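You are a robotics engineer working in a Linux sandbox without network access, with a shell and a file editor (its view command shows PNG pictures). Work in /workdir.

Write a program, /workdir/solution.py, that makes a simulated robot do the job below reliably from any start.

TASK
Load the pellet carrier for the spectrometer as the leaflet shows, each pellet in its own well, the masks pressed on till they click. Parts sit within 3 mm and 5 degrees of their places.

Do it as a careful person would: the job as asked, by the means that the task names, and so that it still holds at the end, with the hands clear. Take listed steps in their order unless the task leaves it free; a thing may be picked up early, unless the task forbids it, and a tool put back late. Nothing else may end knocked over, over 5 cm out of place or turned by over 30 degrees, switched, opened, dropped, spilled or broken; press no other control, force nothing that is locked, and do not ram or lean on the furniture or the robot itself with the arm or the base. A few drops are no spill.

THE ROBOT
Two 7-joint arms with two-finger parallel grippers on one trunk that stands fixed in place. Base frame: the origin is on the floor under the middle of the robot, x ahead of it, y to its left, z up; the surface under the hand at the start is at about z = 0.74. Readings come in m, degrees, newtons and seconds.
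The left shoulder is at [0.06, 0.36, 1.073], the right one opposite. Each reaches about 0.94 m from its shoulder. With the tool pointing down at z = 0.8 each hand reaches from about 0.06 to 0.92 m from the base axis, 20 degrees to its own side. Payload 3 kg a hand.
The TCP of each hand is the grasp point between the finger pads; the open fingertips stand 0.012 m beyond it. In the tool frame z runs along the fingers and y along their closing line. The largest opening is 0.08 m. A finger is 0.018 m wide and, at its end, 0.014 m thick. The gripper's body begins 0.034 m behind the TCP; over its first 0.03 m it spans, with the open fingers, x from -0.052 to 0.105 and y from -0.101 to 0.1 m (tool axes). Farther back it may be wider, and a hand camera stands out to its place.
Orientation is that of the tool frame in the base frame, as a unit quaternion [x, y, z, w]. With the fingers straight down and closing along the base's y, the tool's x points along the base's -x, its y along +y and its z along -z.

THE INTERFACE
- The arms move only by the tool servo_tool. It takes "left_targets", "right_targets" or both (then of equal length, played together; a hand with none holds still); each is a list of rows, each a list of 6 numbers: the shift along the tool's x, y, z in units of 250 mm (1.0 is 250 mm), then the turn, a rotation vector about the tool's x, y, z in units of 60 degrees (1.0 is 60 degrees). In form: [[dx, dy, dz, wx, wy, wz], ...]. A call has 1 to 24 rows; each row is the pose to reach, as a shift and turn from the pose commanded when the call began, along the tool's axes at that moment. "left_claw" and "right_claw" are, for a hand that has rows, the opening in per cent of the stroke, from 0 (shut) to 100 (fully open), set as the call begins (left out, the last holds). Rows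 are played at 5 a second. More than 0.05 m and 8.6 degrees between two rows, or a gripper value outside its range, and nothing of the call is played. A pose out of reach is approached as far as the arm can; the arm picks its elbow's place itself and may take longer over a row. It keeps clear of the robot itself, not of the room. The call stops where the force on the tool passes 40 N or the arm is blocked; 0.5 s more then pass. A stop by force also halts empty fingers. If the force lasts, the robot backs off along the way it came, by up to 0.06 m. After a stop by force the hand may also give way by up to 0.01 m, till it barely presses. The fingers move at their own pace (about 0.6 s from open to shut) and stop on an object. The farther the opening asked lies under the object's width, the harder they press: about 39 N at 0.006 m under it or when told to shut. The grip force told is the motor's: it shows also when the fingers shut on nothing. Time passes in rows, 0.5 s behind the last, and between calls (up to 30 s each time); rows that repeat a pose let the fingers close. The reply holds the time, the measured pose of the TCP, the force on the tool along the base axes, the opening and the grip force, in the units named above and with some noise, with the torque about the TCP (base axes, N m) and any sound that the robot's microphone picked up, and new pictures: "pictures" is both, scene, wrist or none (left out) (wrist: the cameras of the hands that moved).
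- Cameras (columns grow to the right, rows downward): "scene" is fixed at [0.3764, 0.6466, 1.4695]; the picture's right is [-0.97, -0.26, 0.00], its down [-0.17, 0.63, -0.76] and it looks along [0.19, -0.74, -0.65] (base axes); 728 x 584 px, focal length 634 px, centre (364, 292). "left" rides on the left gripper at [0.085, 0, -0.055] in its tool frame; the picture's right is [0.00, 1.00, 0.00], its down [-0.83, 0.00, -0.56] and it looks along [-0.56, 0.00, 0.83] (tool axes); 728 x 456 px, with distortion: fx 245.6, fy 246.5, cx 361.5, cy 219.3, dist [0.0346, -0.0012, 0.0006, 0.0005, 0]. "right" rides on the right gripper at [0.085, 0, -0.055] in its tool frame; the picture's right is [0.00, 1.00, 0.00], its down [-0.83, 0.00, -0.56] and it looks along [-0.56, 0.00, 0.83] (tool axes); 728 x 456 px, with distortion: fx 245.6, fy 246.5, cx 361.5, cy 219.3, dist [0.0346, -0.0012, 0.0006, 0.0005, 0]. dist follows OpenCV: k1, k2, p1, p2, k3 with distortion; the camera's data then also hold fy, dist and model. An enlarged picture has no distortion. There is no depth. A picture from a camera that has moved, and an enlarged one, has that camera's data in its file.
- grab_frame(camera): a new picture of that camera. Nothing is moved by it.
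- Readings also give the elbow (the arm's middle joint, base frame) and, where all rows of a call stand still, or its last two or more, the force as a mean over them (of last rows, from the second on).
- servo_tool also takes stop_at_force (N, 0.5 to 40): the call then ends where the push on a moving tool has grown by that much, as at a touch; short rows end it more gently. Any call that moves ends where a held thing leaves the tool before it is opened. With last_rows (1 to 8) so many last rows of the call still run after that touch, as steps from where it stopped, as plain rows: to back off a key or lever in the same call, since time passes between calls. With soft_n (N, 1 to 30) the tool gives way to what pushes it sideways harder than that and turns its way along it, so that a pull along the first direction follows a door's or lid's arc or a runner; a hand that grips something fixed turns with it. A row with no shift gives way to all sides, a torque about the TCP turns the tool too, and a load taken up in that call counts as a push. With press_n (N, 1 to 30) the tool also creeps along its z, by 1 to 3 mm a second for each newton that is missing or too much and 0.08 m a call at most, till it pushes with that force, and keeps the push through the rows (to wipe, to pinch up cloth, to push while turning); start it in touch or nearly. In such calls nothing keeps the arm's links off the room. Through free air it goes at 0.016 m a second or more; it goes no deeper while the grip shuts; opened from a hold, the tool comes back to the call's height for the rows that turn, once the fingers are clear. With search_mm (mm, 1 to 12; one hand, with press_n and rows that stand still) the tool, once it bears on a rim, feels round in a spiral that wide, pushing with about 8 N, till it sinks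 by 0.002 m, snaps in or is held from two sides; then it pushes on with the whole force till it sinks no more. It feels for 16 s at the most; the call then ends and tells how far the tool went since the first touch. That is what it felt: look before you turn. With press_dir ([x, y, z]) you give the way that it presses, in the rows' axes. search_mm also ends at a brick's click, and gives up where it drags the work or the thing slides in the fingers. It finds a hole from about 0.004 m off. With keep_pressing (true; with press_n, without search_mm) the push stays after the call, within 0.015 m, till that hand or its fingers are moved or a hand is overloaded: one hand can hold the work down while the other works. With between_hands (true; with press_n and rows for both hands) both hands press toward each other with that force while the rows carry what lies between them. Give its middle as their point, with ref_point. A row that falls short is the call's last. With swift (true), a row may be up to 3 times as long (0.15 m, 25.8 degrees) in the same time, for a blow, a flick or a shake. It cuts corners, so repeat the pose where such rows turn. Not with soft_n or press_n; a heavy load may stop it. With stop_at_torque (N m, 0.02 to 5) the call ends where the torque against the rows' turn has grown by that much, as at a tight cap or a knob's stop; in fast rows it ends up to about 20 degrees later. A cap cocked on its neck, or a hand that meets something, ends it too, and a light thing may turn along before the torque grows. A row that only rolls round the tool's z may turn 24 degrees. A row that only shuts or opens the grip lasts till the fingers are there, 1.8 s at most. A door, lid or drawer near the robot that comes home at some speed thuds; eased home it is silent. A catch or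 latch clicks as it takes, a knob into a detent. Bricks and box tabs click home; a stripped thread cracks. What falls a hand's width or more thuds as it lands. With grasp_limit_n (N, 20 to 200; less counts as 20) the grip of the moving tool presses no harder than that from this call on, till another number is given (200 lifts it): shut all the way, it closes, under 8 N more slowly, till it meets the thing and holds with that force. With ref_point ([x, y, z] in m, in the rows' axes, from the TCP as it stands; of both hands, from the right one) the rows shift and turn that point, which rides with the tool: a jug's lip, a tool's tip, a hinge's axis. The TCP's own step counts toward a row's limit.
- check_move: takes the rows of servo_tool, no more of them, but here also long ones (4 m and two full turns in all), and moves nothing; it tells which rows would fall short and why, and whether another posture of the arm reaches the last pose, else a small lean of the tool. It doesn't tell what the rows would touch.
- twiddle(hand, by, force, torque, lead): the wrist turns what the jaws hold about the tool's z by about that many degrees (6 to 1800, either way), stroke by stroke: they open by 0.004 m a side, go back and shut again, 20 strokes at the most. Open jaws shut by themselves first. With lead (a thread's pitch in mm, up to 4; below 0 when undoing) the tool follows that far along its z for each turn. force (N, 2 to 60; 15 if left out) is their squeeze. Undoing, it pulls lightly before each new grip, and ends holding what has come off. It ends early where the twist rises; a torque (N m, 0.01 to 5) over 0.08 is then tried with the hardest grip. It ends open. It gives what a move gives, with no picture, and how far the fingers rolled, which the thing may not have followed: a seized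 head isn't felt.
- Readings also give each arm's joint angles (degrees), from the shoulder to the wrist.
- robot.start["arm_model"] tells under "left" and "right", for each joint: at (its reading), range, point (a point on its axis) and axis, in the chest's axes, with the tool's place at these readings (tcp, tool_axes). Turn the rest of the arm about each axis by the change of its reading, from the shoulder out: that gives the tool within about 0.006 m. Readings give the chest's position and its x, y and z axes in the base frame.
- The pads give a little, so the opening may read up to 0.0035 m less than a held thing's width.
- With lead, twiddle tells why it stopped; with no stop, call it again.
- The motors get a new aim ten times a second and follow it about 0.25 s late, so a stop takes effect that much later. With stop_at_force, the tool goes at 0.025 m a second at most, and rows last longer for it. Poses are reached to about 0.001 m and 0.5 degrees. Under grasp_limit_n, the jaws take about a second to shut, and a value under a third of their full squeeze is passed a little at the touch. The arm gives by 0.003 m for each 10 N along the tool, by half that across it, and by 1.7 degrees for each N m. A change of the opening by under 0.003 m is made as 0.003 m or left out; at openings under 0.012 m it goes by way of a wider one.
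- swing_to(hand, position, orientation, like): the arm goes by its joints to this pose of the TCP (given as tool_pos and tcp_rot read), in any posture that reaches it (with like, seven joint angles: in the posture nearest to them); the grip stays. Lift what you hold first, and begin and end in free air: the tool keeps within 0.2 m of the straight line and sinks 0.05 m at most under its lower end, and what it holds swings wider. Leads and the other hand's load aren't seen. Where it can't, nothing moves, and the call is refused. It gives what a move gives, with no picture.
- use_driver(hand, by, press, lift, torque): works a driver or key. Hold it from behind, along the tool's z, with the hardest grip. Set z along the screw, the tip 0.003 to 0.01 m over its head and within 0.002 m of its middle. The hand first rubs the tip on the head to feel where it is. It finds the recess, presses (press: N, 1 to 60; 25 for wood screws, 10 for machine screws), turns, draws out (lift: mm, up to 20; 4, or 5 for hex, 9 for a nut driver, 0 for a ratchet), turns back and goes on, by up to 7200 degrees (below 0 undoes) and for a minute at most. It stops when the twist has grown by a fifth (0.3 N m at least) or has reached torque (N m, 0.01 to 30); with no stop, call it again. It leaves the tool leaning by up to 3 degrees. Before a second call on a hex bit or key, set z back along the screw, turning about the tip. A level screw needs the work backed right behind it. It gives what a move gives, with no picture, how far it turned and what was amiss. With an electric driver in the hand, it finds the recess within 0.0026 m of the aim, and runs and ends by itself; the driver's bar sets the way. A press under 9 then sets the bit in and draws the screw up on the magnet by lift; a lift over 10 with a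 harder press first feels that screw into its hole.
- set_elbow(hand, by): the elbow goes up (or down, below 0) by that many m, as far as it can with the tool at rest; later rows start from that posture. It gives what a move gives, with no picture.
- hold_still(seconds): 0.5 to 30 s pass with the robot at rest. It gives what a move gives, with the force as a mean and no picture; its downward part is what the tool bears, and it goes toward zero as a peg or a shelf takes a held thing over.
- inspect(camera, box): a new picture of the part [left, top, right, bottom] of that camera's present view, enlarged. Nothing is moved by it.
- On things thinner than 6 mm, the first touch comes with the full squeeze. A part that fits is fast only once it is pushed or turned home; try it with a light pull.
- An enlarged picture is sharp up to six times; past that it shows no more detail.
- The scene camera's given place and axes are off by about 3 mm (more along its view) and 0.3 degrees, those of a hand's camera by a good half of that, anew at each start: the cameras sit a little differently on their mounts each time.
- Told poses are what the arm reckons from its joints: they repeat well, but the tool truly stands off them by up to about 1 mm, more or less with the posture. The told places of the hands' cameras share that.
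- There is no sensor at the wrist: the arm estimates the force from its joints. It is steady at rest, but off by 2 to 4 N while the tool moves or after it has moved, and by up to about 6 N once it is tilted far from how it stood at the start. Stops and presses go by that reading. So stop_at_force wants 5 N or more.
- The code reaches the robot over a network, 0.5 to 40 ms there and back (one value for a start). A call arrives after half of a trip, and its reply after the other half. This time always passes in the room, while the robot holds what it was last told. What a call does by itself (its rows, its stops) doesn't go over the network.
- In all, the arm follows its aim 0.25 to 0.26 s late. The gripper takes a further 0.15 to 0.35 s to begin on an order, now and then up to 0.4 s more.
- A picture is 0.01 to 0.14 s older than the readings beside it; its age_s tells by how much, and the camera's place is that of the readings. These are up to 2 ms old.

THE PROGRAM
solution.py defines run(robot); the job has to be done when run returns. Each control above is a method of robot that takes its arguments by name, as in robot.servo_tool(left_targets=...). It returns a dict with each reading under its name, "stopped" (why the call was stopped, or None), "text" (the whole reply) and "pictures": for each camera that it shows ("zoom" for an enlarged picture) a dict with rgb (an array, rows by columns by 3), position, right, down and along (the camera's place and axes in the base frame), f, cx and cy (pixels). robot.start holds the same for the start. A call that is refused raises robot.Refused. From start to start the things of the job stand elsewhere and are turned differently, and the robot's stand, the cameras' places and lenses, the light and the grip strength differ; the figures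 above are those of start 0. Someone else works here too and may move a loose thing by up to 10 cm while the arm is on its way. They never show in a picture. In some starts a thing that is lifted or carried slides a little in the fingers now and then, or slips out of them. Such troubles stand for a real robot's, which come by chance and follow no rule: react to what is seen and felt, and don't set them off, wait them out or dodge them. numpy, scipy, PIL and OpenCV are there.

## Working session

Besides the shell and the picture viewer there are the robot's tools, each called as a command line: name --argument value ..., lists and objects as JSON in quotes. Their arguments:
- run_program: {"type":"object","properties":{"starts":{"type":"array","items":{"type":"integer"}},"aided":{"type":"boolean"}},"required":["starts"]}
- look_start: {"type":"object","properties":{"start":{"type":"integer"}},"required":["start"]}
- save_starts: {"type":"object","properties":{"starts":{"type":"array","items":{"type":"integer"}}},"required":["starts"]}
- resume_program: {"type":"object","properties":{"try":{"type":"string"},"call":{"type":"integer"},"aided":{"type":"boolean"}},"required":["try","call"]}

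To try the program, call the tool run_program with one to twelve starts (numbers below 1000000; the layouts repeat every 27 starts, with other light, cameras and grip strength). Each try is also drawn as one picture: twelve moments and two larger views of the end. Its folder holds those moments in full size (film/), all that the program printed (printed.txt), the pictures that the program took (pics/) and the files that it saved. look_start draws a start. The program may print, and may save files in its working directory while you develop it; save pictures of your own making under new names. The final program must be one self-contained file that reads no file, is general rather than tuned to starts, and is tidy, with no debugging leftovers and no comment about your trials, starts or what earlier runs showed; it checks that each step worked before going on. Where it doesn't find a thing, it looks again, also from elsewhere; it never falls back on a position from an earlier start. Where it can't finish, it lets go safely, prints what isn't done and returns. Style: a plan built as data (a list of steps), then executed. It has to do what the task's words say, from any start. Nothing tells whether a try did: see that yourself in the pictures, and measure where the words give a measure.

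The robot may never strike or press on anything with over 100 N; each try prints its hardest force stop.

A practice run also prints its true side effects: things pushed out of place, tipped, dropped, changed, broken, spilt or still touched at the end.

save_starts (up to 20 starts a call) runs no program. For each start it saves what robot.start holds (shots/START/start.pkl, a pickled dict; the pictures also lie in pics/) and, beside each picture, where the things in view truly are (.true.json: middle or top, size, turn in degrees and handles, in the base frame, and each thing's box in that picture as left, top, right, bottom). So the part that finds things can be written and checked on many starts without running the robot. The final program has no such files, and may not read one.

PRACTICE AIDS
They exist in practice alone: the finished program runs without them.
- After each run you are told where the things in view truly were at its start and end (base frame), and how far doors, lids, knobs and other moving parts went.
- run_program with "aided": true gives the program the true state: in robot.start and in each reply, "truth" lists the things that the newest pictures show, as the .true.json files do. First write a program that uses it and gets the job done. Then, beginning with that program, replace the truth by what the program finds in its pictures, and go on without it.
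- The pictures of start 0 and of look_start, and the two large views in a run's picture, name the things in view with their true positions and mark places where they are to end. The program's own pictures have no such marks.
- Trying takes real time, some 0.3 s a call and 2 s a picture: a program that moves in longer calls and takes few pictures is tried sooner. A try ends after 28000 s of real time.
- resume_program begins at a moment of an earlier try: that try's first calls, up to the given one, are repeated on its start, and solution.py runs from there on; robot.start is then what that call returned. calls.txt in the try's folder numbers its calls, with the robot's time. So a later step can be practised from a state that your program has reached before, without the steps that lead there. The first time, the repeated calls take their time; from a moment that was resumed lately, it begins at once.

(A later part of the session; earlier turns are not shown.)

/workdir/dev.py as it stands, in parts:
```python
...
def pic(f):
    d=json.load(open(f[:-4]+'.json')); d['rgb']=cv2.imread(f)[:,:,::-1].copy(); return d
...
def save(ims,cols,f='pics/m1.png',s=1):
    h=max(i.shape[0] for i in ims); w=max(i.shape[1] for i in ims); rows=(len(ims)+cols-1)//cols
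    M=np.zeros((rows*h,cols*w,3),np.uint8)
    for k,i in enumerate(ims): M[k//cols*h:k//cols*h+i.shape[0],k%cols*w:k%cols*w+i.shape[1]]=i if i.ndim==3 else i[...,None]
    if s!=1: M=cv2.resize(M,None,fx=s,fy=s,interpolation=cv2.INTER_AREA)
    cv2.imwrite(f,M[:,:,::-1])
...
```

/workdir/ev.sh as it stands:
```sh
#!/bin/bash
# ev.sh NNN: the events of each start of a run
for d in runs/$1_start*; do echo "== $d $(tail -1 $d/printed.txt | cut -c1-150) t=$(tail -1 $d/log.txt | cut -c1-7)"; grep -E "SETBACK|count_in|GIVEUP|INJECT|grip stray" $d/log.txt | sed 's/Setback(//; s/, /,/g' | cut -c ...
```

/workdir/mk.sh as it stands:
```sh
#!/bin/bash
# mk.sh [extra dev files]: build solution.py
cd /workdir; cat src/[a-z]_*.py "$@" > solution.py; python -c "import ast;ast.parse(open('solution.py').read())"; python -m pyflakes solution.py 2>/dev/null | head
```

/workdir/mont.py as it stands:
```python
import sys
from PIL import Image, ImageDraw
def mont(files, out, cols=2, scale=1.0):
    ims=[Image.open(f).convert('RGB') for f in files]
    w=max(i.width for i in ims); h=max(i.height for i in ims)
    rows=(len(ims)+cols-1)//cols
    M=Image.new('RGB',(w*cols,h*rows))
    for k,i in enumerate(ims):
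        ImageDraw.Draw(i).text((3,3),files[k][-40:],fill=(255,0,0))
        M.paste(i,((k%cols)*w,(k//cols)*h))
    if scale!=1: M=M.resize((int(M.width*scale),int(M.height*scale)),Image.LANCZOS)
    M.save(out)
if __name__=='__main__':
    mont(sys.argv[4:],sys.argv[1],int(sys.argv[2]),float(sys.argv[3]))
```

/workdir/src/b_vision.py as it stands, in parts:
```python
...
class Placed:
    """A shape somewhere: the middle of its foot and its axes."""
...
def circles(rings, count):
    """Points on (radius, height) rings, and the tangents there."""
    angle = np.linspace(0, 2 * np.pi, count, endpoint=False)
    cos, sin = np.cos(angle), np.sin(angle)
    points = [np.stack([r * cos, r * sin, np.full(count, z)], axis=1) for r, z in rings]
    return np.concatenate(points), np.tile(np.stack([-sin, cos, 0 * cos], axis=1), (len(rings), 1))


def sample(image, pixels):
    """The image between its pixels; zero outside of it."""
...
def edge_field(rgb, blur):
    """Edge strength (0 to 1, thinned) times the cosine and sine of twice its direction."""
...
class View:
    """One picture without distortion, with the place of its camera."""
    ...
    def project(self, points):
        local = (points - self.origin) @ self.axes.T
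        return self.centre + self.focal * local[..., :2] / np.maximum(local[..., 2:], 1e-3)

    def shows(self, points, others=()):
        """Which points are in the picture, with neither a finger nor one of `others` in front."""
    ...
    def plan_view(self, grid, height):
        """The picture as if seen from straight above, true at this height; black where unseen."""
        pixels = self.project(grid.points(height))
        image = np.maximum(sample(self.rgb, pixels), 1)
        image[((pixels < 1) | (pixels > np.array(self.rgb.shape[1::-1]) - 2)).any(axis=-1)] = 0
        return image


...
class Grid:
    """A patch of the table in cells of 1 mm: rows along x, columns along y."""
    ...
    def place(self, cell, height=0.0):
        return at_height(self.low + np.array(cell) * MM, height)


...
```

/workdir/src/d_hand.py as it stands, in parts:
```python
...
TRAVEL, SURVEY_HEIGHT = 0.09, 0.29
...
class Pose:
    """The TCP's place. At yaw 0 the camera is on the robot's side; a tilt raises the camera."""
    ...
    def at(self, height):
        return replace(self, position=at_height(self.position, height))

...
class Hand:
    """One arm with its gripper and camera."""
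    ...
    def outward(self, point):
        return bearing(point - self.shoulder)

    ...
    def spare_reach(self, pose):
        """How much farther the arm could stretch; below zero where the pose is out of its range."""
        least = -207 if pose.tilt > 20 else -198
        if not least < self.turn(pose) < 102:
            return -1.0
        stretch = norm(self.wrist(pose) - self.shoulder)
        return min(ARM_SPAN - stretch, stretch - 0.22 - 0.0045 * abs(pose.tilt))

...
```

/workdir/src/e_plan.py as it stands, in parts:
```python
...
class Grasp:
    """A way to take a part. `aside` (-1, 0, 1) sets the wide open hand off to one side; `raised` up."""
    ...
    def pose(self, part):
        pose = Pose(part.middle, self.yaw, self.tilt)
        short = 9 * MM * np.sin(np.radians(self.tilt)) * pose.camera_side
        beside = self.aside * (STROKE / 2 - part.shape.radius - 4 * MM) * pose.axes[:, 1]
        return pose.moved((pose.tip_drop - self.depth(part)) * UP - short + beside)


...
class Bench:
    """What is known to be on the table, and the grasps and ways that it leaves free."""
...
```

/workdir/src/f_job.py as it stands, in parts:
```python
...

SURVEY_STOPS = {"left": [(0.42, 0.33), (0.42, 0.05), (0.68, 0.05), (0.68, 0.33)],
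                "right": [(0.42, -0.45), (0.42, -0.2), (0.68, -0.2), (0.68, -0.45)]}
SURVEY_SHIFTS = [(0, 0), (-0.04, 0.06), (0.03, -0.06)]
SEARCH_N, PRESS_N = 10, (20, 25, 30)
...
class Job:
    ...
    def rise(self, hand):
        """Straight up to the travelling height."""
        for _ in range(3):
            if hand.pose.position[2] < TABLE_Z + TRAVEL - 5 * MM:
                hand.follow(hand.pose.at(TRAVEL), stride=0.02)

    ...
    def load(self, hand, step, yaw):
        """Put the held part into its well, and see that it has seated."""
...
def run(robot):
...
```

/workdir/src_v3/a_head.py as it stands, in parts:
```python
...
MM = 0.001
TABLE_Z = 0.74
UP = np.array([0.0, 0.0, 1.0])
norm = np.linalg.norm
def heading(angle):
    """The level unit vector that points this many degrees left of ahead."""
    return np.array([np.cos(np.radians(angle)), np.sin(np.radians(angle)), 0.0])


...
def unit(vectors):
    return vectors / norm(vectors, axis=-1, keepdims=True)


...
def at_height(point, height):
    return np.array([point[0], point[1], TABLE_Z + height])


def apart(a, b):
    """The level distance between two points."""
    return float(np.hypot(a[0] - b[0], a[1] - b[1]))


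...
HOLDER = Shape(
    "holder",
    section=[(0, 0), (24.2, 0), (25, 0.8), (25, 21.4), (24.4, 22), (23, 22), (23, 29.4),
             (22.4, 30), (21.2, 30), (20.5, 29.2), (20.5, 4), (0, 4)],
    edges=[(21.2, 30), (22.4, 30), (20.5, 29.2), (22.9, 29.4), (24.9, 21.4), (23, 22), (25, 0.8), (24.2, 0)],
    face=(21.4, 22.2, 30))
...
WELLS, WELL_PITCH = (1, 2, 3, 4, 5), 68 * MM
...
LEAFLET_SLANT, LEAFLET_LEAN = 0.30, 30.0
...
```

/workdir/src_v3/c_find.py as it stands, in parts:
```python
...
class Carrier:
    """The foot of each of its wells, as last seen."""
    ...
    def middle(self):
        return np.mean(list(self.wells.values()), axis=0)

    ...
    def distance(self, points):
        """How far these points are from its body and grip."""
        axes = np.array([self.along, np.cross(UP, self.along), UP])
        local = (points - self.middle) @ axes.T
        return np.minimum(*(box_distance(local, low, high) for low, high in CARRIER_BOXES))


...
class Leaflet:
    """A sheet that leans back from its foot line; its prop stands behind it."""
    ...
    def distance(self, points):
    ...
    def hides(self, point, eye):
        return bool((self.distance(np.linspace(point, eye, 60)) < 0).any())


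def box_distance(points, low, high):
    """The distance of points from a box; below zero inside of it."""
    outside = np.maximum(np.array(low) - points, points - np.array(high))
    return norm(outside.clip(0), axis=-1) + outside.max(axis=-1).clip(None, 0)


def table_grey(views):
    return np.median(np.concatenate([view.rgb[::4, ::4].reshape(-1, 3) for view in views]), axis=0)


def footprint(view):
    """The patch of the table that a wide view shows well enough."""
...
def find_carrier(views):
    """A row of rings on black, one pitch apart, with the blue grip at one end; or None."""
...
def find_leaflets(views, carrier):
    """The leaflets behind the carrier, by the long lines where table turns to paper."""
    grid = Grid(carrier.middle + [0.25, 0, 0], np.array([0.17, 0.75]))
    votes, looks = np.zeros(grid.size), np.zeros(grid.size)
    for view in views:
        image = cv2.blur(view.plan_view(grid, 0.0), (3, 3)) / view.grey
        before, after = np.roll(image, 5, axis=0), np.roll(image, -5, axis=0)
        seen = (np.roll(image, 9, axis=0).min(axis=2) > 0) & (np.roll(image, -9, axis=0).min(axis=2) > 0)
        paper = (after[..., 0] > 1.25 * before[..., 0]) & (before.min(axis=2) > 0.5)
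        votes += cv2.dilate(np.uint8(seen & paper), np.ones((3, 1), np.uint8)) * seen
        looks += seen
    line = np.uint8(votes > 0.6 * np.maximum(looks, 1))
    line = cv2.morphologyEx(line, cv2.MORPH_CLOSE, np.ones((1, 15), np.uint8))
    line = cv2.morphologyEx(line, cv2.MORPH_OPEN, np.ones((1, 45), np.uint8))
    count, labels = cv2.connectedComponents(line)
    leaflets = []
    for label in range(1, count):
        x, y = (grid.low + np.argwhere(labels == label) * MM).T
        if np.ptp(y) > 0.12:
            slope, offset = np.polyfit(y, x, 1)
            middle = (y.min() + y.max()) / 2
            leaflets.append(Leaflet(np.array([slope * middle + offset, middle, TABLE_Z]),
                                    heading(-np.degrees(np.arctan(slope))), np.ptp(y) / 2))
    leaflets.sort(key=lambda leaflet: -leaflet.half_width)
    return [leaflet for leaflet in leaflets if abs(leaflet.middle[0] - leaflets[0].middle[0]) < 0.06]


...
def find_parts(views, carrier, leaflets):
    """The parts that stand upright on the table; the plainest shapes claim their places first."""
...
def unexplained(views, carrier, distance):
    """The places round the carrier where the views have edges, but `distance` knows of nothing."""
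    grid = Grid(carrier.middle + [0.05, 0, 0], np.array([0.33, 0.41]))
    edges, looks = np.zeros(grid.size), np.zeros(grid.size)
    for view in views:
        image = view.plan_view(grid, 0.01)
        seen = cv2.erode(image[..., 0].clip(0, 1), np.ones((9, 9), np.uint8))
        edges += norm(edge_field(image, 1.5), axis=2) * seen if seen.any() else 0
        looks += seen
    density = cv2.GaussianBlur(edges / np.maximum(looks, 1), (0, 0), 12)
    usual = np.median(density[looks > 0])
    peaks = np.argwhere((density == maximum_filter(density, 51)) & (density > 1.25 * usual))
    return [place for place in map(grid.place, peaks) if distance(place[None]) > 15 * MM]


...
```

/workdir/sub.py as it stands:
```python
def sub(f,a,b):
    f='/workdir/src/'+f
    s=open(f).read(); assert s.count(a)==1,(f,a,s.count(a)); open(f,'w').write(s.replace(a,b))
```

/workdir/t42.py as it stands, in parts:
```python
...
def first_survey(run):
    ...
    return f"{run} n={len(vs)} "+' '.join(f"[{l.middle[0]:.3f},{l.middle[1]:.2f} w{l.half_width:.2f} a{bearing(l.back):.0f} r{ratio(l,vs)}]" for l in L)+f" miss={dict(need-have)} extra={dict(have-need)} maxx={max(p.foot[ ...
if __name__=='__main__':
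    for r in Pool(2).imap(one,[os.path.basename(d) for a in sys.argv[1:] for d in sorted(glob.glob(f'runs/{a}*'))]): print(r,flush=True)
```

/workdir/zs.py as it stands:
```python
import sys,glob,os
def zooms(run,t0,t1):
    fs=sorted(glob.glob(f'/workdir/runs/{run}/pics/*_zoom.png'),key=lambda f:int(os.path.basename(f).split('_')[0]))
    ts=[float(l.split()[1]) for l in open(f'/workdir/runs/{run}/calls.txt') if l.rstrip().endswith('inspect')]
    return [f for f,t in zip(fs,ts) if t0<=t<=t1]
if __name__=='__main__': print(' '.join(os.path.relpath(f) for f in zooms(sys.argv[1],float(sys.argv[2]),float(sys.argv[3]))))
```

```bash
cd /workdir && cp -r src src_v1 && python - <<'E'
from sub import sub
sub('c_find.py','''            leaflets.append(Leaflet(np.array([slope * middle + offset, middle, TABLE_Z]),
                                    heading(-np.degrees(np.arctan(slope))), np.ptp(y) / 2))
    leaflets.sort(key=lambda leaflet: -leaflet.half_width)
''','''            leaflets.append(Leaflet(np.array([slope * middle + offset, middle, TABLE_Z]),
                                    heading(-np.degrees(np.arctan(slope))), np.ptp(y) / 2))
    leaflets = [leaflet for leaflet in leaflets if leaflet.shows_paper(views)]
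    leaflets.sort(key=lambda leaflet: -leaflet.half_width)
''')
sub('c_find.py','''        return bool((self.distance(np.linspace(point, eye, 60)) < 0).any())
''','''        return bool((self.distance(np.linspace(point, eye, 60)) < 0).any())

    def shows_paper(self, views):
        """Whether, along most of its foot line, the sheet is much brighter than the table before it."""
        line = self.middle + np.outer(np.linspace(-1, 1, 40), self.half_width * np.cross(UP, self.back))
        lean = np.radians(LEAFLET_LEAN)
        sheet, table = line + 12 * MM * (np.cos(lean) * UP + np.sin(lean) * self.back), line - 12 * MM * self.back
        brighter = []
        for view in views:
            shown = view.shows(sheet) & view.shows(table)
            on, before = (sample(view.smooth, view.project(side[shown]))[:, 0] for side in (sheet, table))
            brighter += list(on > 1.35 * before)
        return 2 * sum(brighter) > len(brighter)
''')
E
cat > t46.py <<'E'
from t42 import *
import re
def dens(views,carrier,new):
    grid=Grid(carrier.middle+[0.05,0,0],np.array([0.33,0.41])) if not new else Grid(at_height([0.66,carrier.middle[1]],0),np.array([0.34,0.43]))
    edges,field,looks=np.zeros(grid.size),np.zeros((*grid.size,2)),np.zeros(grid.size)
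    for view in views:
        image=view.plan_view(grid,0.01)
        seen=cv2.erode(image[...,0].clip(0,1),np.ones((9,9),np.uint8))
        if seen.any():
            e=edge_field(image,1.5)*seen[...,None]; edges+=norm(e,axis=2); field+=e
        looks+=seen
    lk=np.maximum(looks,1)
    d=cv2.GaussianBlur(edges/lk,(0,0),12)
    if new: d=d-norm(cv2.GaussianBlur(field/lk[...,None],(0,0),12),axis=2)
    usual=np.median(d[looks>0])
    pk=np.argwhere((d==maximum_filter(d,51))&(d>1.25*usual))
    return grid,d/usual,[(grid.place(p),d[tuple(p)]/usual) for p in pk]
def one(run):
    s=int(run.split('start')[1])%27
    vs=first_survey(run); c=find_carrier(vs); b=Bench(); b.carrier=c; b.leaflets=find_leaflets(vs,c); b.loose=find_parts(vs,c,b.leaflets)
    out=run+' L=%d'%len(b.leaflets); ims=[]
    for new in (0,1):
        g,d,pk=dens(vs,c,new)
        hit=[max([v for p,v in pk if apart(p,q.foot)<0.045],default=0) for q in b.loose]
        un=[(p,v) for p,v in pk if b.distance(p[None])>15*MM]
        out+=f"\n   new={new} parts w/o peak {sum(h==0 for h in hit)} min {min([h for h in hit if h]):.2f} un={len(un)} "+' '.join('(%.2f,%.2f:%.1f)'%(*p[:2],v) for p,v in un)
        im=cv2.applyColorMap(np.uint8(np.clip((d-0.5)*100,0,255)),cv2.COLORMAP_VIRIDIS)[:,:,::-1].copy()
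        for p,v in un: cv2.circle(im,tuple(int(x) for x in ((p[:2]-g.low)/MM)[::-1]),10,(255,0,0),2)
        ims.append(im[::-1,::-1])
    return out,ims
if __name__=='__main__':
    R=Pool(2).map(one,[os.path.basename(d) for a in sys.argv[1:] for d in sorted(glob.glob(f'runs/{a}*'))],1)
    for r in R: print(r[0])
    save([i for r in R[:4] for i in r[1]],4,s=0.42)
E
python t46.py 024_start14 024_start16 025_start22 025_start23 025_start24 024_start19
```

```text
024_start14 L=2
   new=0 parts w/o peak 0 min 1.95 un=1 (0.81,0.41:2.4)
   new=1 parts w/o peak 0 min 3.47 un=8 (0.32,-0.36:1.3) (0.32,-0.31:1.5) (0.34,0.16:1.6) (0.39,0.43:1.3) (0.54,0.42:2.3) (0.58,-0.43:1.8) (0.66,-0.43:2.4) (0.79,0.41:5.0)
024_start16 L=2
   new=0 parts w/o peak 0 min 2.05 un=1 (0.35,0.29:2.6)
   new=1 parts w/o peak 0 min 3.01 un=9 (0.32,-0.27:1.4) (0.34,0.28:5.0) (0.35,0.41:1.3) (0.35,-0.30:1.3) (0.38,-0.38:1.3) (0.55,0.47:2.6) (0.58,-0.38:2.2) (0.67,-0.38:2.9) (0.75,0.47:2.8)
025_start22 L=2
   new=0 parts w/o peak 1 min 2.17 un=3 (0.56,0.44:1.9) (0.74,0.45:2.1) (0.94,0.33:2.4)
   new=1 parts w/o peak 0 min 3.40 un=11 (0.32,-0.07:1.6) (0.34,-0.29:1.4) (0.35,0.16:1.7) (0.40,0.44:1.3) (0.45,0.46:1.3) (0.47,0.40:1.3) (0.55,0.42:2.6) (0.59,0.42:2.1) (0.72,0.42:2.2) (0.76,0.42:2.2) (0.95,0.34:4.7)
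025_start23 L=2
   new=0 parts w/o peak 0 min 2.23 un=5 (0.32,0.20:1.3) (0.36,0.32:1.4) (0.45,0.32:1.4) (0.60,0.44:1.9) (0.75,0.44:2.1)
   new=1 parts w/o peak 0 min 3.30 un=14 (0.32,0.14:1.6) (0.32,0.22:1.6) (0.33,-0.21:1.3) (0.33,-0.34:1.4) (0.36,0.15:1.5) (0.37,0.09:1.3) (0.39,0.44:1.4) (0.42,0.23:1.3) (0.50,0.45:1.6) (0.56,0.42:2.5) (0.71,-0.25:1.9) (0.77,0.42:2.5) (0.91,0.24:2.5) (0.95,0.28:4.5)
025_start24 L=3
   new=0 parts w/o peak 1 min 2.07 un=0 
   new=1 parts w/o peak 0 min 3.55 un=12 (0.32,-0.17:1.3) (0.32,0.20:1.3) (0.33,-0.27:1.5) (0.34,-0.35:1.3) (0.34,-0.50:1.5) (0.35,-0.13:1.3) (0.35,0.30:1.4) (0.36,0.14:1.3) (0.56,0.32:2.7) (0.58,-0.54:2.7) (0.66,-0.54:3.2) (0.74,0.32:2.4)
024_start19 L=2
   new=0 parts w/o peak 0 min 1.83 un=3 (0.40,0.28:1.4) (0.57,0.30:1.9) (0.75,0.29:2.0)
   new=1 parts w/o peak 0 min 3.19 un=13 (0.32,-0.31:1.5) (0.32,-0.15:1.6) (0.32,-0.02:1.3) (0.32,0.11:1.6) (0.33,-0.35:1.6) (0.33,-0.52:1.6) (0.34,0.19:1.4) (0.35,0.30:2.8) (0.36,-0.07:1.3) (0.45,0.26:1.5) (0.51,0.26:1.4) (0.58,0.31:4.3) (0.74,0.29:3.9)
```

View /workdir/pics/m1.png

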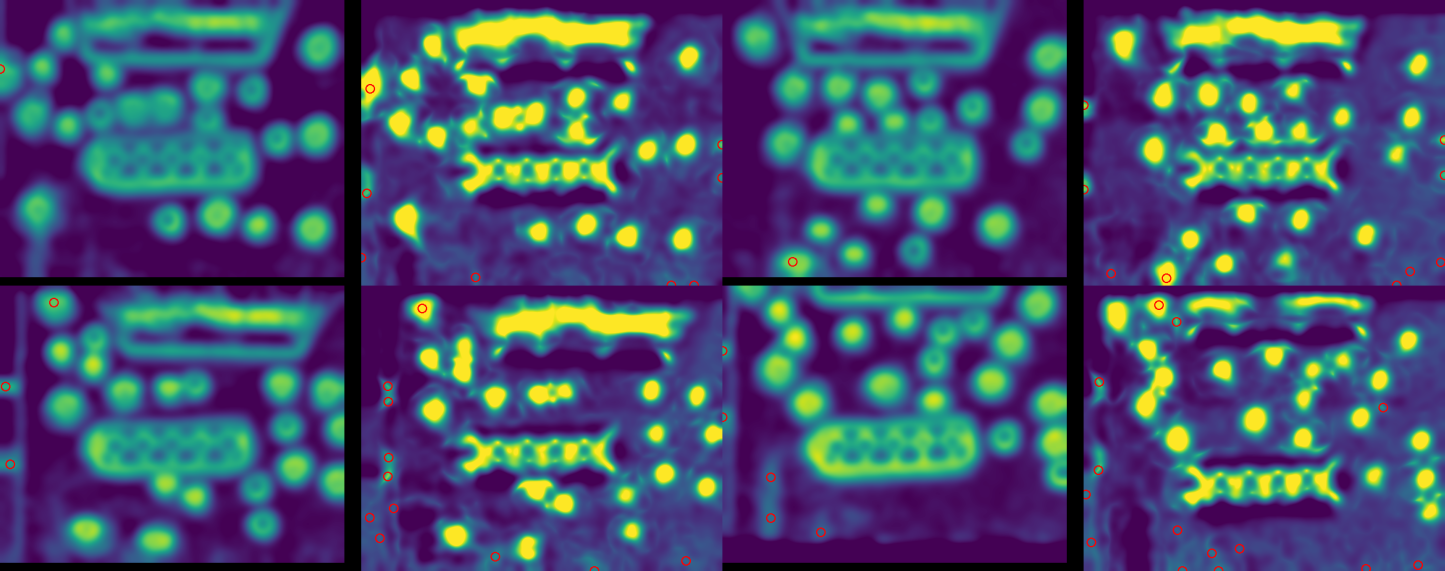

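```bash
cd /workdir && python - <<'E'
from sub import sub
sub('c_find.py','''    """The places round the carrier where the views have edges, but `distance` knows of nothing."""
    grid = Grid(carrier.middle + [0.05, 0, 0], np.array([0.33, 0.41]))
''','''    """The places in reach round the carrier where the views have edges, but `distance` knows of nothing."""
    grid = Grid([0.65, carrier.middle[1]], np.array([0.35, 0.41]))
''')
sub('c_find.py','''        lean = np.radians(LEAFLET_LEAN)
        sheet, table = line + 12 * MM * (np.cos(lean) * UP + np.sin(lean) * self.back), line - 12 * MM * self.back
        brighter = []
''','''        slope = unit(UP + np.tan(np.radians(LEAFLET_LEAN)) * self.back)
        sheet, table = line + 12 * MM * slope, line - 12 * MM * self.back
        brighter = []
''')
sub('f_job.py','''SURVEY_STOPS = {"left": [(0.42, 0.33), (0.42, 0.05), (0.68, 0.05), (0.68, 0.33)],
                "right": [(0.42, -0.45), (0.42, -0.2), (0.68, -0.2), (0.68, -0.45)]}
''','''SURVEY_STOPS = {"left": [(0.42, 0.33), (0.42, 0.05), (0.68, 0.05), (0.76, 0.26), (0.68, 0.35)],
                "right": [(0.42, -0.45), (0.42, -0.2), (0.68, -0.2), (0.76, -0.32), (0.68, -0.45)]}
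''')
E
cat > t47.py <<'E'
from dev import *
import pickle
class R: pass
for s in (23,6,0):
    r=R(); r.start=pickle.load(open(f'shots/{s}/start.pkl','rb'))
    for side in ('left','right'):
        h=Hand(r,side)
        print(s,side,h.shoulder,[[round(h.spare_reach(Pose(at_height(np.add(st,sh),SURVEY_HEIGHT),0.0))*1e3) for st in SURVEY_STOPS[side]] for sh in SURVEY_SHIFTS])
# coverage: holder wholly in a survey picture, against what a grasp can reach
from zs import zooms
Z=zooms('025_start23',0,30); base={'left':View(pic(Z[0])),'right':View(pic(Z[4]))}; first={'left':(0.42,0.33),'right':(0.42,-0.45)}
b=Bench(); b.carrier=Carrier({w:np.array([-2,w*0.068,TABLE_Z]) for w in WELLS}); hands=[Hand(r,'left'),Hand(r,'right')]
ring=circles([(0.026,0.03),(0.026,0)],16)[0]
for x in np.arange(1.02,0.27,-0.03):
    row=''
    for y in np.arange(0.57,-0.62,-0.03):
        p=np.array([x,y,TABLE_Z]); n=0
        for side in base:
            for st in SURVEY_STOPS[side]:
                n+=bool(base[side].shows(p+ring-np.r_[np.subtract(st,first[side]),0]).all())
        part=Placed(HOLDER,p,kind='holder')
        reach=any(min(h.spare_reach(g.pose(part)),h.spare_reach(g.pose(part).at(TRAVEL)))>MM for h in hands for t in (0,35,50) for g in [Grasp(h,h.outward(p)+h.sign*(-180),t)])
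        row+=(str(n) if n else '!') if reach else ('.' if n else ' ')
    print('%.2f'%x,row)
E
python t47.py
```

```text
23 left [0.06   0.3601 1.0729] [[99, 201, 92, 78, 162], [65, 138, 151, 123, 198], [133, 240, 39, 39, 130]]
23 right [ 0.0602 -0.3599  1.0729] [[107, 127, 143, 85, 156], [65, 122, 162, 117, 200], [148, 135, 126, 56, 117]]
6 left [0.0598 0.36   1.0731] [[99, 200, 92, 78, 162], [65, 138, 151, 123, 198], [133, 240, 39, 39, 130]]
6 right [ 0.0598 -0.36    1.0731] [[107, 127, 143, 84, 156], [65, 122, 162, 117, 199], [148, 135, 126, 56, 117]]
0 left [0.0599 0.3602 1.0733] [[99, 201, 92, 78, 162], [65, 138, 151, 123, 198], [133, 240, 39, 39, 130]]
0 right [ 0.0601 -0.3598  1.0733] [[107, 127, 143, 85, 156], [65, 122, 162, 117, 200], [148, 134, 126, 56, 117]]
1.02                                         
0.99 ........................................
0.96 ........................................
0.93 111111111111111.........111111111111111.
0.90 222222333333334444...3444444443333333322
0.87 1222223333333344444343344444433333333222
0.84 1222222333333334444333344444433333333222
0.81 1122222333333334443323334444333333332221
0.78 1122222233333333443223334444333333332221
0.75 1112222233333333433222333443333333322211
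0.72 1112222223333333332222333443333333322211
0.69 1111222223333333222222233333333333222111
0.66 2222233333444455445554555555554444333322
0.63 2222223333444454444544555445544443333322
0.60 1222223333344444444544455445544443333222
0.57 1111111222222223333222233333222222222111
0.54 1111111222222222333222223333222222221111
0.51 1111111122222222332222223332222222221111
0.48 1111111122222222232222222332222222211111
0.45 1111111112222222222222222322222222211111
0.42 1111111112222222212222222222222222111111
0.39 !111111111222222112222222112222222111111
0.36 !111111111122222111222222112222221111111
0.33 !!11111111122221111222221111222221111111
0.30 !  !!!!!!!!!!!!!!!!!!!!!!!!!!!!!!!!!  !!
```

```bash
cd /workdir && python - <<'E'
from sub import sub
sub('f_job.py','(0.76, 0.26), (0.68, 0.35)]','(0.76, 0.26), (0.68, 0.33)]')
import json,glob,os,numpy as np
from zs import zooms
for run in ('024_start18','024_start15'):
    print(run,open(f'runs/{run}/printed.txt').read())
    Z=zooms(run,0,1e9)
    ts=[float(l.split()[1]) for l in open(f'runs/{run}/calls.txt') if l.rstrip().endswith('inspect')]
    P=[json.load(open(f[:-4]+'.json'))['position'] for f in Z]
    for i in range(9,len(Z)):
        if P[i][2]>1.05 and P[i-1][2]<1.05:
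            print('  survey at',ts[i],'before:',' '.join('%d:%s(%.2f,%.2f,%.2f)'%(ts[j],os.path.basename(Z[j]).split('_')[0],*P[j]) for j in range(i-4,i)))
            print('       after:',' '.join('%d:%s(%.2f,%.2f,%.2f)'%(ts[j],os.path.basename(Z[j]).split('_')[0],*P[j]) for j in range(i+8,min(len(Z),i+18))))
E
```

```text
024_start18 mask in well 1: the fingers did not get down round the mask
The carrier is loaded.

  survey at 545.0 before: 523:384(0.59,-0.08,0.87) 526:386(0.59,-0.08,0.85) 531:391(0.59,-0.11,0.88) 534:393(0.51,-0.13,0.88)
       after: 574:418(0.38,-0.10,0.94) 578:420(0.37,-0.22,0.95) 581:422(0.49,-0.24,0.94) 584:424(0.50,-0.12,0.94) 600:430(0.50,-0.05,0.88) 605:433(0.50,-0.05,0.81) 611:438(0.59,0.16,0.88) 614:440(0.59,0.19,0.87) 619:442(0.59,0.20,0.84) 629:451(0.59,0.16,0.88)
024_start15 holder in well 1: the holder is not where it was
spacer in well 5: the left hand did not get to its goal (it fell short)
spacer in well 5: the spacer has slipped out of the fingers
The carrier is loaded.

  survey at 96.8 before: 70:047(0.54,-0.23,0.89) 74:049(0.61,-0.26,0.88) 77:052(0.63,-0.19,0.88) 93:059(0.74,0.38,0.89)
       after: 131:085(0.71,0.22,0.94) 134:088(0.65,0.32,0.94) 137:090(0.75,0.38,0.94) 140:092(0.81,0.28,0.94) 144:095(0.64,0.37,0.88) 148:097(0.64,0.37,0.82) 154:103(0.59,0.11,0.88) 158:105(0.60,0.14,0.86) 162:108(0.60,0.14,0.83) 166:113(0.60,0.11,0.88)
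  survey at 403.5 before: 379:270(0.59,-0.19,0.89) 382:272(0.59,-0.23,0.87) 386:274(0.59,-0.23,0.85) 390:279(0.59,-0.19,0.88)
       after: 440:308(0.81,0.18,0.94) 443:310(0.75,0.29,0.94) 446:312(0.86,0.34,0.94) 450:314(0.92,0.24,0.94) 452:316(0.94,0.27,0.90) 456:318(0.94,0.27,0.83) 472:330(0.77,0.31,0.88) 476:332(0.77,0.30,0.82) 488:340(0.34,0.33,1.09) 490:343(0.33,0.05,1.09)
  survey at 488.0 before: 452:316(0.94,0.27,0.90) 456:318(0.94,0.27,0.83) 472:330(0.77,0.31,0.88) 476:332(0.77,0.30,0.82)
       after: 524:362(0.63,-0.02,0.94) 527:364(0.62,0.10,0.94) 531:366(0.74,0.12,0.94) 534:368(0.75,-0.00,0.94) 550:375(0.75,0.02,0.88) 554:377(0.76,0.02,0.82) 560:382(0.59,-0.26,0.89) 563:384(0.58,-0.30,0.87) 567:386(0.58,-0.30,0.85) 571:391(0.58,-0.26,0.88)
```

```bash
cd /workdir && sed -n 388,402p runs/024_start18/calls.txt; echo; sed -n 275,290p runs/024_start15/calls.txt; ls runs/024_start18; python mont.py pics/m2.png 3 0.6 runs/024_start18/pics/{393,418,422,430,433}_zoom.png runs/024_start15/pics/316_zoom.png
```

```text
388 605.1 s inspect
389 607.1 s servo_tool
390 607.9 s servo_tool
391 609.4 s servo_tool
392 611.7 s servo_tool
393 611.8 s inspect
394 614.5 s servo_tool
395 614.6 s inspect
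396 618.9 s servo_tool
397 619.0 s inspect
398 621.4 s servo_tool
399 622.4 s servo_tool
400 624.5 s servo_tool
401 625.4 s servo_tool
402 626.8 s servo_tool

275 450.2 s servo_tool
276 450.3 s inspect
277 452.6 s servo_tool
278 452.6 s inspect
279 456.5 s servo_tool
280 456.5 s inspect
281 458.1 s servo_tool
282 458.9 s servo_tool
283 460.4 s servo_tool
284 462.0 s servo_tool
285 465.1 s servo_tool
286 466.9 s servo_tool
287 467.8 s servo_tool
288 468.5 s servo_tool
289 470.0 s servo_tool
290 472.6 s servo_tool
calls.txt
film
film.png
pics
printed.txt
solution.py
```

View /workdir/pics/m2.png

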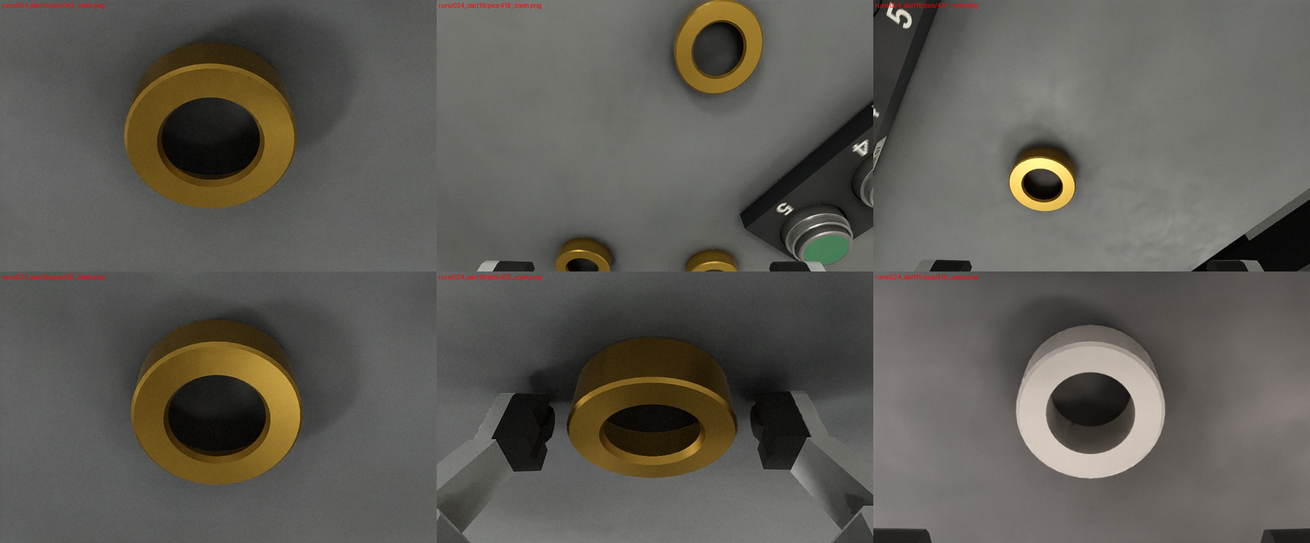

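```bash
cd /workdir && ./mk.sh dbg.py
```

```text
(no output)
```

run_program --starts '[23,18,15,49]'

```text
start 23: the program ran to its end; ended at 741 s after 483 calls; force stops 0; side effects: none; picture: runs/027_start23/film.png
truly, at the start (base frame, m): pellet carrier middle [0.526, 0.034, 0.757], turned -88.0 degrees; steel holder middle [0.71, 0.304, 0.755], turned -64.0 degrees; spacer ring middle [0.798, 0.124, 0.749], turned 7.0 degrees; iron ore pellet middle [0.8, -0.09, 0.747], turned -119.0 degrees; steel holder middle [0.625, 0.229, 0.755], turned -58.0 degrees; spacer ring middle [0.846, 0.301, 0.749], turned 172.0 degrees; limestone pellet middle [0.462, -0.369, 0.747], turned 101.0 degrees; steel holder middle [0.917, 0.369, 0.755], turned -12.0 degrees; spacer ring middle [0.78, 0.262, 0.749], turned 4.0 degrees; bauxite pellet middle [0.732, -0.069, 0.747], turned -165.0 degrees; steel holder middle [0.672, 0.046, 0.755], turned -153.0 degrees; spacer ring middle [0.635, -0.068, 0.749], turned -143.0 degrees; manganese ore pellet middle [0.824, -0.162, 0.747], turned 53.0 degrees; steel holder middle [0.947, 0.277, 0.755], turned -152.0 degrees; spacer ring middle [0.83, 0.002, 0.749], turned -152.0 degrees; copper ore pellet middle [0.549, -0.236, 0.747], turned -131.0 degrees
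truly, at the end (base frame, m): pellet carrier middle [0.526, 0.034, 0.757], turned -88.0 degrees; steel holder middle [0.526, 0.161, 0.764], turned -62.0 degrees; spacer ring middle [0.528, 0.093, 0.762], turned 33.0 degrees; iron ore pellet middle [0.525, 0.161, 0.778], turned -142.0 degrees; steel holder middle [0.528, 0.093, 0.764], turned -49.0 degrees; spacer ring middle [0.531, 0.024, 0.762], turned -177.0 degrees; steel holder middle [0.534, -0.042, 0.764], turned -9.0 degrees; spacer ring middle [0.525, 0.161, 0.762], turned 18.0 degrees; bauxite pellet middle [0.531, 0.025, 0.778], turned 179.0 degrees; steel holder middle [0.531, 0.025, 0.764], turned -119.0 degrees; spacer ring middle [0.534, -0.042, 0.762], turned -109.0 degrees; manganese ore pellet middle [0.534, -0.043, 0.778], turned 7.0 degrees; steel holder middle [0.537, -0.11, 0.764], turned -142.0 degrees; spacer ring middle [0.537, -0.111, 0.762], turned -118.0 degrees; copper ore pellet middle [0.536, -0.11, 0.778], turned -75.0 degrees; mask middle [0.534, -0.042, 0.779], turned -80.0 degrees
The carrier is loaded.

start 18: the program ran to its end; ended at 705 s after 461 calls; force stops 0; side effects: none; picture: runs/027_start18/film.png
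truly, at the start (base frame, m): pellet carrier middle [0.591, -0.017, 0.757], turned -90.0 degrees; steel holder middle [0.418, 0.091, 0.755], turned 27.0 degrees; spacer ring middle [0.775, 0.33, 0.749], turned 143.0 degrees; iron ore pellet middle [0.785, -0.152, 0.747], turned -79.0 degrees; steel holder middle [0.478, 0.176, 0.755], turned 150.0 degrees; spacer ring middle [0.781, 0.039, 0.749], turned -33.0 degrees; limestone pellet middle [0.711, -0.128, 0.747], turned 99.0 degrees; steel holder middle [0.649, 0.363, 0.755], turned -112.0 degrees; spacer ring middle [0.893, 0.304, 0.749], turned 78.0 degrees; bauxite pellet middle [0.763, 0.118, 0.747], turned -97.0 degrees; steel holder middle [0.567, 0.384, 0.755], turned -3.0 degrees; spacer ring middle [0.696, 0.026, 0.749], turned -132.0 degrees; manganese ore pellet middle [0.625, 0.21, 0.747], turned -180.0 degrees; steel holder middle [0.694, 0.2, 0.755], turned -77.0 degrees; spacer ring middle [0.562, 0.309, 0.749], turned 25.0 degrees; copper ore pellet middle [0.483, -0.098, 0.747], turned 174.0 degrees
truly, at the end (base frame, m): pellet carrier middle [0.591, -0.017, 0.757], turned -90.0 degrees; steel holder middle [0.595, -0.163, 0.764], turned -29.0 degrees; spacer ring middle [0.593, 0.11, 0.762], turned 141.0 degrees; iron ore pellet middle [0.593, 0.11, 0.778], turned -29.0 degrees; steel holder middle [0.595, -0.093, 0.764], turned 93.0 degrees; spacer ring middle [0.596, -0.163, 0.762], turned -70.0 degrees; limestone pellet middle [0.594, 0.042, 0.778], turned 74.0 degrees; steel holder middle [0.594, 0.043, 0.764], turned -107.0 degrees; spacer ring middle [0.595, -0.093, 0.762], turned 82.0 degrees; bauxite pellet middle [0.594, -0.026, 0.778], turned -62.0 degrees; steel holder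 middle [0.593, 0.11, 0.764], turned -10.0 degrees; spacer ring middle [0.593, -0.026, 0.762], turned -109.0 degrees; manganese ore pellet middle [0.595, -0.094, 0.778], turned -159.0 degrees; steel holder middle [0.594, -0.026, 0.764], turned -37.0 degrees; spacer ring middle [0.595, 0.042, 0.762], turned 37.0 degrees; copper ore pellet middle [0.596, -0.163, 0.778], turned -133.0 degrees
The carrier is loaded.

start 15: the program ran to its end; ended at 989 s after 593 calls; force stops 0; side effects: none; picture: runs/027_start15/film.png
truly, at the start (base frame, m): pellet carrier middle [0.586, -0.066, 0.757], turned -92.0 degrees; steel holder middle [0.392, 0.172, 0.755], turned 107.0 degrees; spacer ring middle [0.496, 0.244, 0.749], turned -37.0 degrees; iron ore pellet middle [0.642, -0.344, 0.747], turned 23.0 degrees; steel holder middle [0.582, 0.214, 0.755], turned -175.0 degrees; spacer ring middle [0.72, 0.045, 0.749], turned 170.0 degrees; limestone pellet middle [0.438, -0.055, 0.747], turned 1.0 degrees; steel holder middle [0.469, 0.026, 0.755], turned 146.0 degrees; spacer ring middle [0.878, 0.261, 0.749], turned 152.0 degrees; bauxite pellet middle [0.687, -0.136, 0.747], turned 0.0 degrees; steel holder middle [0.73, 0.301, 0.755], turned 148.0 degrees; spacer ring middle [0.754, -0.096, 0.749], turned 5.0 degrees; manganese ore pellet middle [0.841, -0.349, 0.747], turned -117.0 degrees; steel holder middle [0.761, 0.144, 0.755], turned -150.0 degrees; spacer ring middle [0.764, 0.226, 0.749], turned -77.0 degrees; copper ore pellet middle [0.773, -0.21, 0.747], turned 155.0 degrees
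truly, at the end (base frame, m): pellet carrier middle [0.586, -0.066, 0.757], turned -92.0 degrees; steel holder middle [0.59, -0.075, 0.764], turned 140.0 degrees; steel holder middle [0.595, 0.06, 0.764], turned 130.0 degrees; spacer ring middle [0.59, -0.075, 0.762], turned -161.0 degrees; steel holder middle [0.584, -0.212, 0.764], turned 170.0 degrees; spacer ring middle [0.585, -0.211, 0.762], turned 149.0 degrees; bauxite pellet middle [0.59, -0.075, 0.778], turned -27.0 degrees; steel holder middle [0.592, -0.008, 0.764], turned 145.0 degrees; spacer ring middle [0.587, -0.144, 0.762], turned -32.0 degrees; manganese ore pellet middle [0.587, -0.144, 0.778], turned -115.0 degrees; steel holder middle [0.587, -0.144, 0.764], turned -110.0 degrees; spacer ring middle [0.592, -0.008, 0.762], turned -81.0 degrees; copper ore pellet middle [0.584, -0.212, 0.778], turned 97.0 degrees; mask middle [0.592, -0.008, 0.779], turned -89.0 degrees; mask middle [0.59, -0.075, 0.779], turned 72.0 degrees; mask middle [0.584, -0.212, 0.779], turned -6.0 degrees
spacer in well 2: the spacer has slipped out of the fingers
mask in well 3: the mask has slipped out of the fingers
The carrier is loaded.

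start 49: the program ran to its end; ended at 776 s after 508 calls; force stops 0; side effects: none; picture: runs/027_start49/film.png
truly, at the start (base frame, m): pellet carrier middle [0.598, 0.06, 0.757], turned -88.0 degrees; steel holder middle [0.398, 0.253, 0.755], turned -51.0 degrees; spacer ring middle [0.822, 0.319, 0.749], turned -75.0 degrees; iron ore pellet middle [0.648, -0.224, 0.747], turned -6.0 degrees; steel holder middle [0.938, 0.332, 0.755], turned 109.0 degrees; spacer ring middle [0.789, 0.24, 0.749], turned -173.0 degrees; limestone pellet middle [0.415, -0.165, 0.747], turned 22.0 degrees; steel holder middle [0.694, 0.305, 0.755], turned -92.0 degrees; spacer ring middle [0.51, 0.064, 0.749], turned -176.0 degrees; bauxite pellet middle [0.854, 0.237, 0.747], turned -146.0 degrees; steel holder middle [0.371, 0.085, 0.755], turned -26.0 degrees; spacer ring middle [0.737, 0.058, 0.749], turned -180.0 degrees; manganese ore pellet middle [0.747, -0.006, 0.747], turned 143.0 degrees; steel holder middle [0.726, 0.163, 0.755], turned -90.0 degrees; spacer ring middle [0.479, -0.004, 0.749], turned 25.0 degrees; copper ore pellet middle [0.502, -0.151, 0.747], turned -110.0 degrees
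truly, at the end (base frame, m): pellet carrier middle [0.598, 0.06, 0.757], turned -88.0 degrees; steel holder middle [0.601, 0.119, 0.764], turned -27.0 degrees; spacer ring middle [0.598, 0.188, 0.762], turned -76.0 degrees; iron ore pellet middle [0.598, 0.188, 0.778], turned 3.0 degrees; steel holder middle [0.606, -0.085, 0.764], turned 117.0 degrees; spacer ring middle [0.601, 0.118, 0.762], turned -127.0 degrees; limestone pellet middle [0.6, 0.119, 0.778], turned 85.0 degrees; steel holder middle [0.598, 0.187, 0.764], turned -79.0 degrees; spacer ring middle [0.606, -0.085, 0.762], turned -148.0 degrees; bauxite pellet middle [0.603, 0.051, 0.778], turned -140.0 degrees; steel holder middle [0.604, -0.017, 0.764], turned -75.0 degrees; spacer ring middle [0.603, 0.051, 0.762], turned -160.0 degrees; manganese ore pellet middle [0.605, -0.018, 0.778], turned 177.0 degrees; steel holder middle [0.603, 0.051, 0.764], turned -77.0 degrees; spacer ring middle [0.604, -0.017, 0.762], turned 76.0 degrees; copper ore pellet middle [0.606, -0.086, 0.778], turned -55.0 degrees
spacer in well 5: the spacer is not where it was
The carrier is loaded.
```

```bash
cd /workdir && awk '$2>532 && $2<546' runs/024_start18/calls.txt; echo; awk '$2>389 && $2<404' runs/024_start15/calls.txt; ./ev.sh 027; cat > solution.py <<'E'
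def run(robot):
    print(robot.start["text"][:900])
    for cam in ("left", "right"):
        robot.grab_frame(camera=cam)
E
```

```text
350 534.2 s servo_tool
351 534.2 s inspect
352 538.2 s servo_tool
353 539.7 s servo_tool
354 544.3 s servo_tool
355 545.0 s servo_tool
356 545.0 s inspect

242 389.1 s servo_tool
243 390.1 s servo_tool
244 390.2 s inspect
245 393.9 s servo_tool
246 395.2 s swing_to
247 399.2 s servo_tool
248 400.1 s servo_tool
249 403.4 s servo_tool
250 403.5 s inspect
== runs/027_start15 The carrier is loaded. t= 983.0 
 258.7 SETBACK advance 'the spacer has slipped out of the fingers')
 692.3 SETBACK load 'the mask has slipped out of the fingers')
 747.0 c468 count_in mask [533.6,-114.9,23.8] lean 42 sup 0.57
 747.0 c468 grip stray mask [539.3,-115.0,17.5] lean 42 left yaw -180 tilt 43 aside 0 raised 0.0000 risk 20.2
== runs/027_start18 The carrier is loaded. t= 699.3 
== runs/027_start23 The carrier is loaded. t= 736.1 
== runs/027_start49 The carrier is loaded. t= 770.6 
 364.4 SETBACK grip 'the spacer is not where it was')
```

resume_program --try "024_start18" --call 352

```text
start 18: the program ran to its end; ended at 538 s after 2 calls; force stops 0; side effects: xc mask1 is still touched; picture: runs/028_start18/film.png
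truly, at the start (base frame, m): pellet carrier middle [0.591, -0.017, 0.757], turned -90.0 degrees; steel holder middle [0.418, 0.091, 0.755], turned 27.0 degrees; spacer ring middle [0.775, 0.33, 0.749], turned 143.0 degrees; iron ore pellet middle [0.785, -0.152, 0.747], turned -79.0 degrees; steel holder middle [0.478, 0.176, 0.755], turned 150.0 degrees; spacer ring middle [0.781, 0.039, 0.749], turned -33.0 degrees; limestone pellet middle [0.711, -0.128, 0.747], turned 99.0 degrees; steel holder middle [0.649, 0.363, 0.755], turned -112.0 degrees; spacer ring middle [0.893, 0.304, 0.749], turned 78.0 degrees; bauxite pellet middle [0.763, 0.118, 0.747], turned -97.0 degrees; steel holder middle [0.567, 0.384, 0.755], turned -3.0 degrees; spacer ring middle [0.696, 0.026, 0.749], turned -132.0 degrees; manganese ore pellet middle [0.625, 0.21, 0.747], turned -180.0 degrees; steel holder middle [0.694, 0.2, 0.755], turned -77.0 degrees; spacer ring middle [0.562, 0.309, 0.749], turned 25.0 degrees; copper ore pellet middle [0.483, -0.098, 0.747], turned 174.0 degrees
truly, at the end (base frame, m): pellet carrier middle [0.591, -0.017, 0.757], turned -90.0 degrees; steel holder middle [0.595, -0.095, 0.764], turned 70.0 degrees; steel holder middle [0.595, -0.163, 0.764], turned 93.0 degrees; bauxite pellet middle [0.595, -0.026, 0.778], turned -62.0 degrees; manganese ore pellet middle [0.594, -0.095, 0.778], turned -159.0 degrees; steel holder middle [0.595, -0.026, 0.764], turned -38.0 degrees; copper ore pellet middle [0.595, -0.163, 0.778], turned -144.0 degrees; mask middle [0.468, -0.329, 0.748], turned -14.0 degrees; mask middle [0.436, -0.109, 0.748], turned -67.0 degrees; mask middle [0.579, -0.265, 0.748], turned -99.0 degrees; mask middle [0.747,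 -0.387, 0.748], turned 82.0 degrees; mask middle [0.765, -0.291, 0.748], turned -97.0 degrees; pocket wheel middle [0.583, -0.45, 0.746], turned -70.0 degrees; outlet plate middle [0.578, -0.58, 0.745], turned 90.0 degrees; doser drive middle [0.613, -0.755, 0.829], turned -90.0 degrees; stirrer middle [0.668, -0.45, 0.748], turned -80.0 degrees
time_s: 538.2
left_tool_pos: [0.4368, -0.169, 0.7685]
left_tcp_rot: [0.965, 0.261, -0.001, -0.002]
left_ft_force: [1.1, -1.2, 2.4]
left_wrist_torque: [0.27, 0.24, 0.2]
left_finger_gap: 0.0679
left_grasp_force: 0.2
left_joint angles: [28.4, 48.4, 27.9, 100.6, -33.4, 39.7, -75.0]
left_elbow: [0.2921, 0.1901, 1.2279]
right_tool_pos: [0.4001, -0.6404, 1.0304]
right_tcp_rot: [-0.001, 1.0, 0.0, 0.002]
right_ft_force: [-0.3, -0.4, -1.2]
right_wrist_torque: [0.12, -0.01, -0.05]
right_finger_gap: 0.0798
right_grasp_force: 0.1
right_joint angles: [-37.4, -15.6, -2.0, 142.1, -0.5, 53.3, -39.2]
right_elbow: [0.054, -0.3588, 1.4]
left joints allow a turn about the tool's z of: [150.0, -240.0]
chest position: [0.0001, 0.0, 1.0731]
chest axes: [[1.0, 0.0, 0.0001], [0.0, 1.0, -0.0001], [-0.0001, 0.0001, 1.0]]
stopped in row 16 (left hand): the force on the tool changed by as much as was asked; the comma
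```

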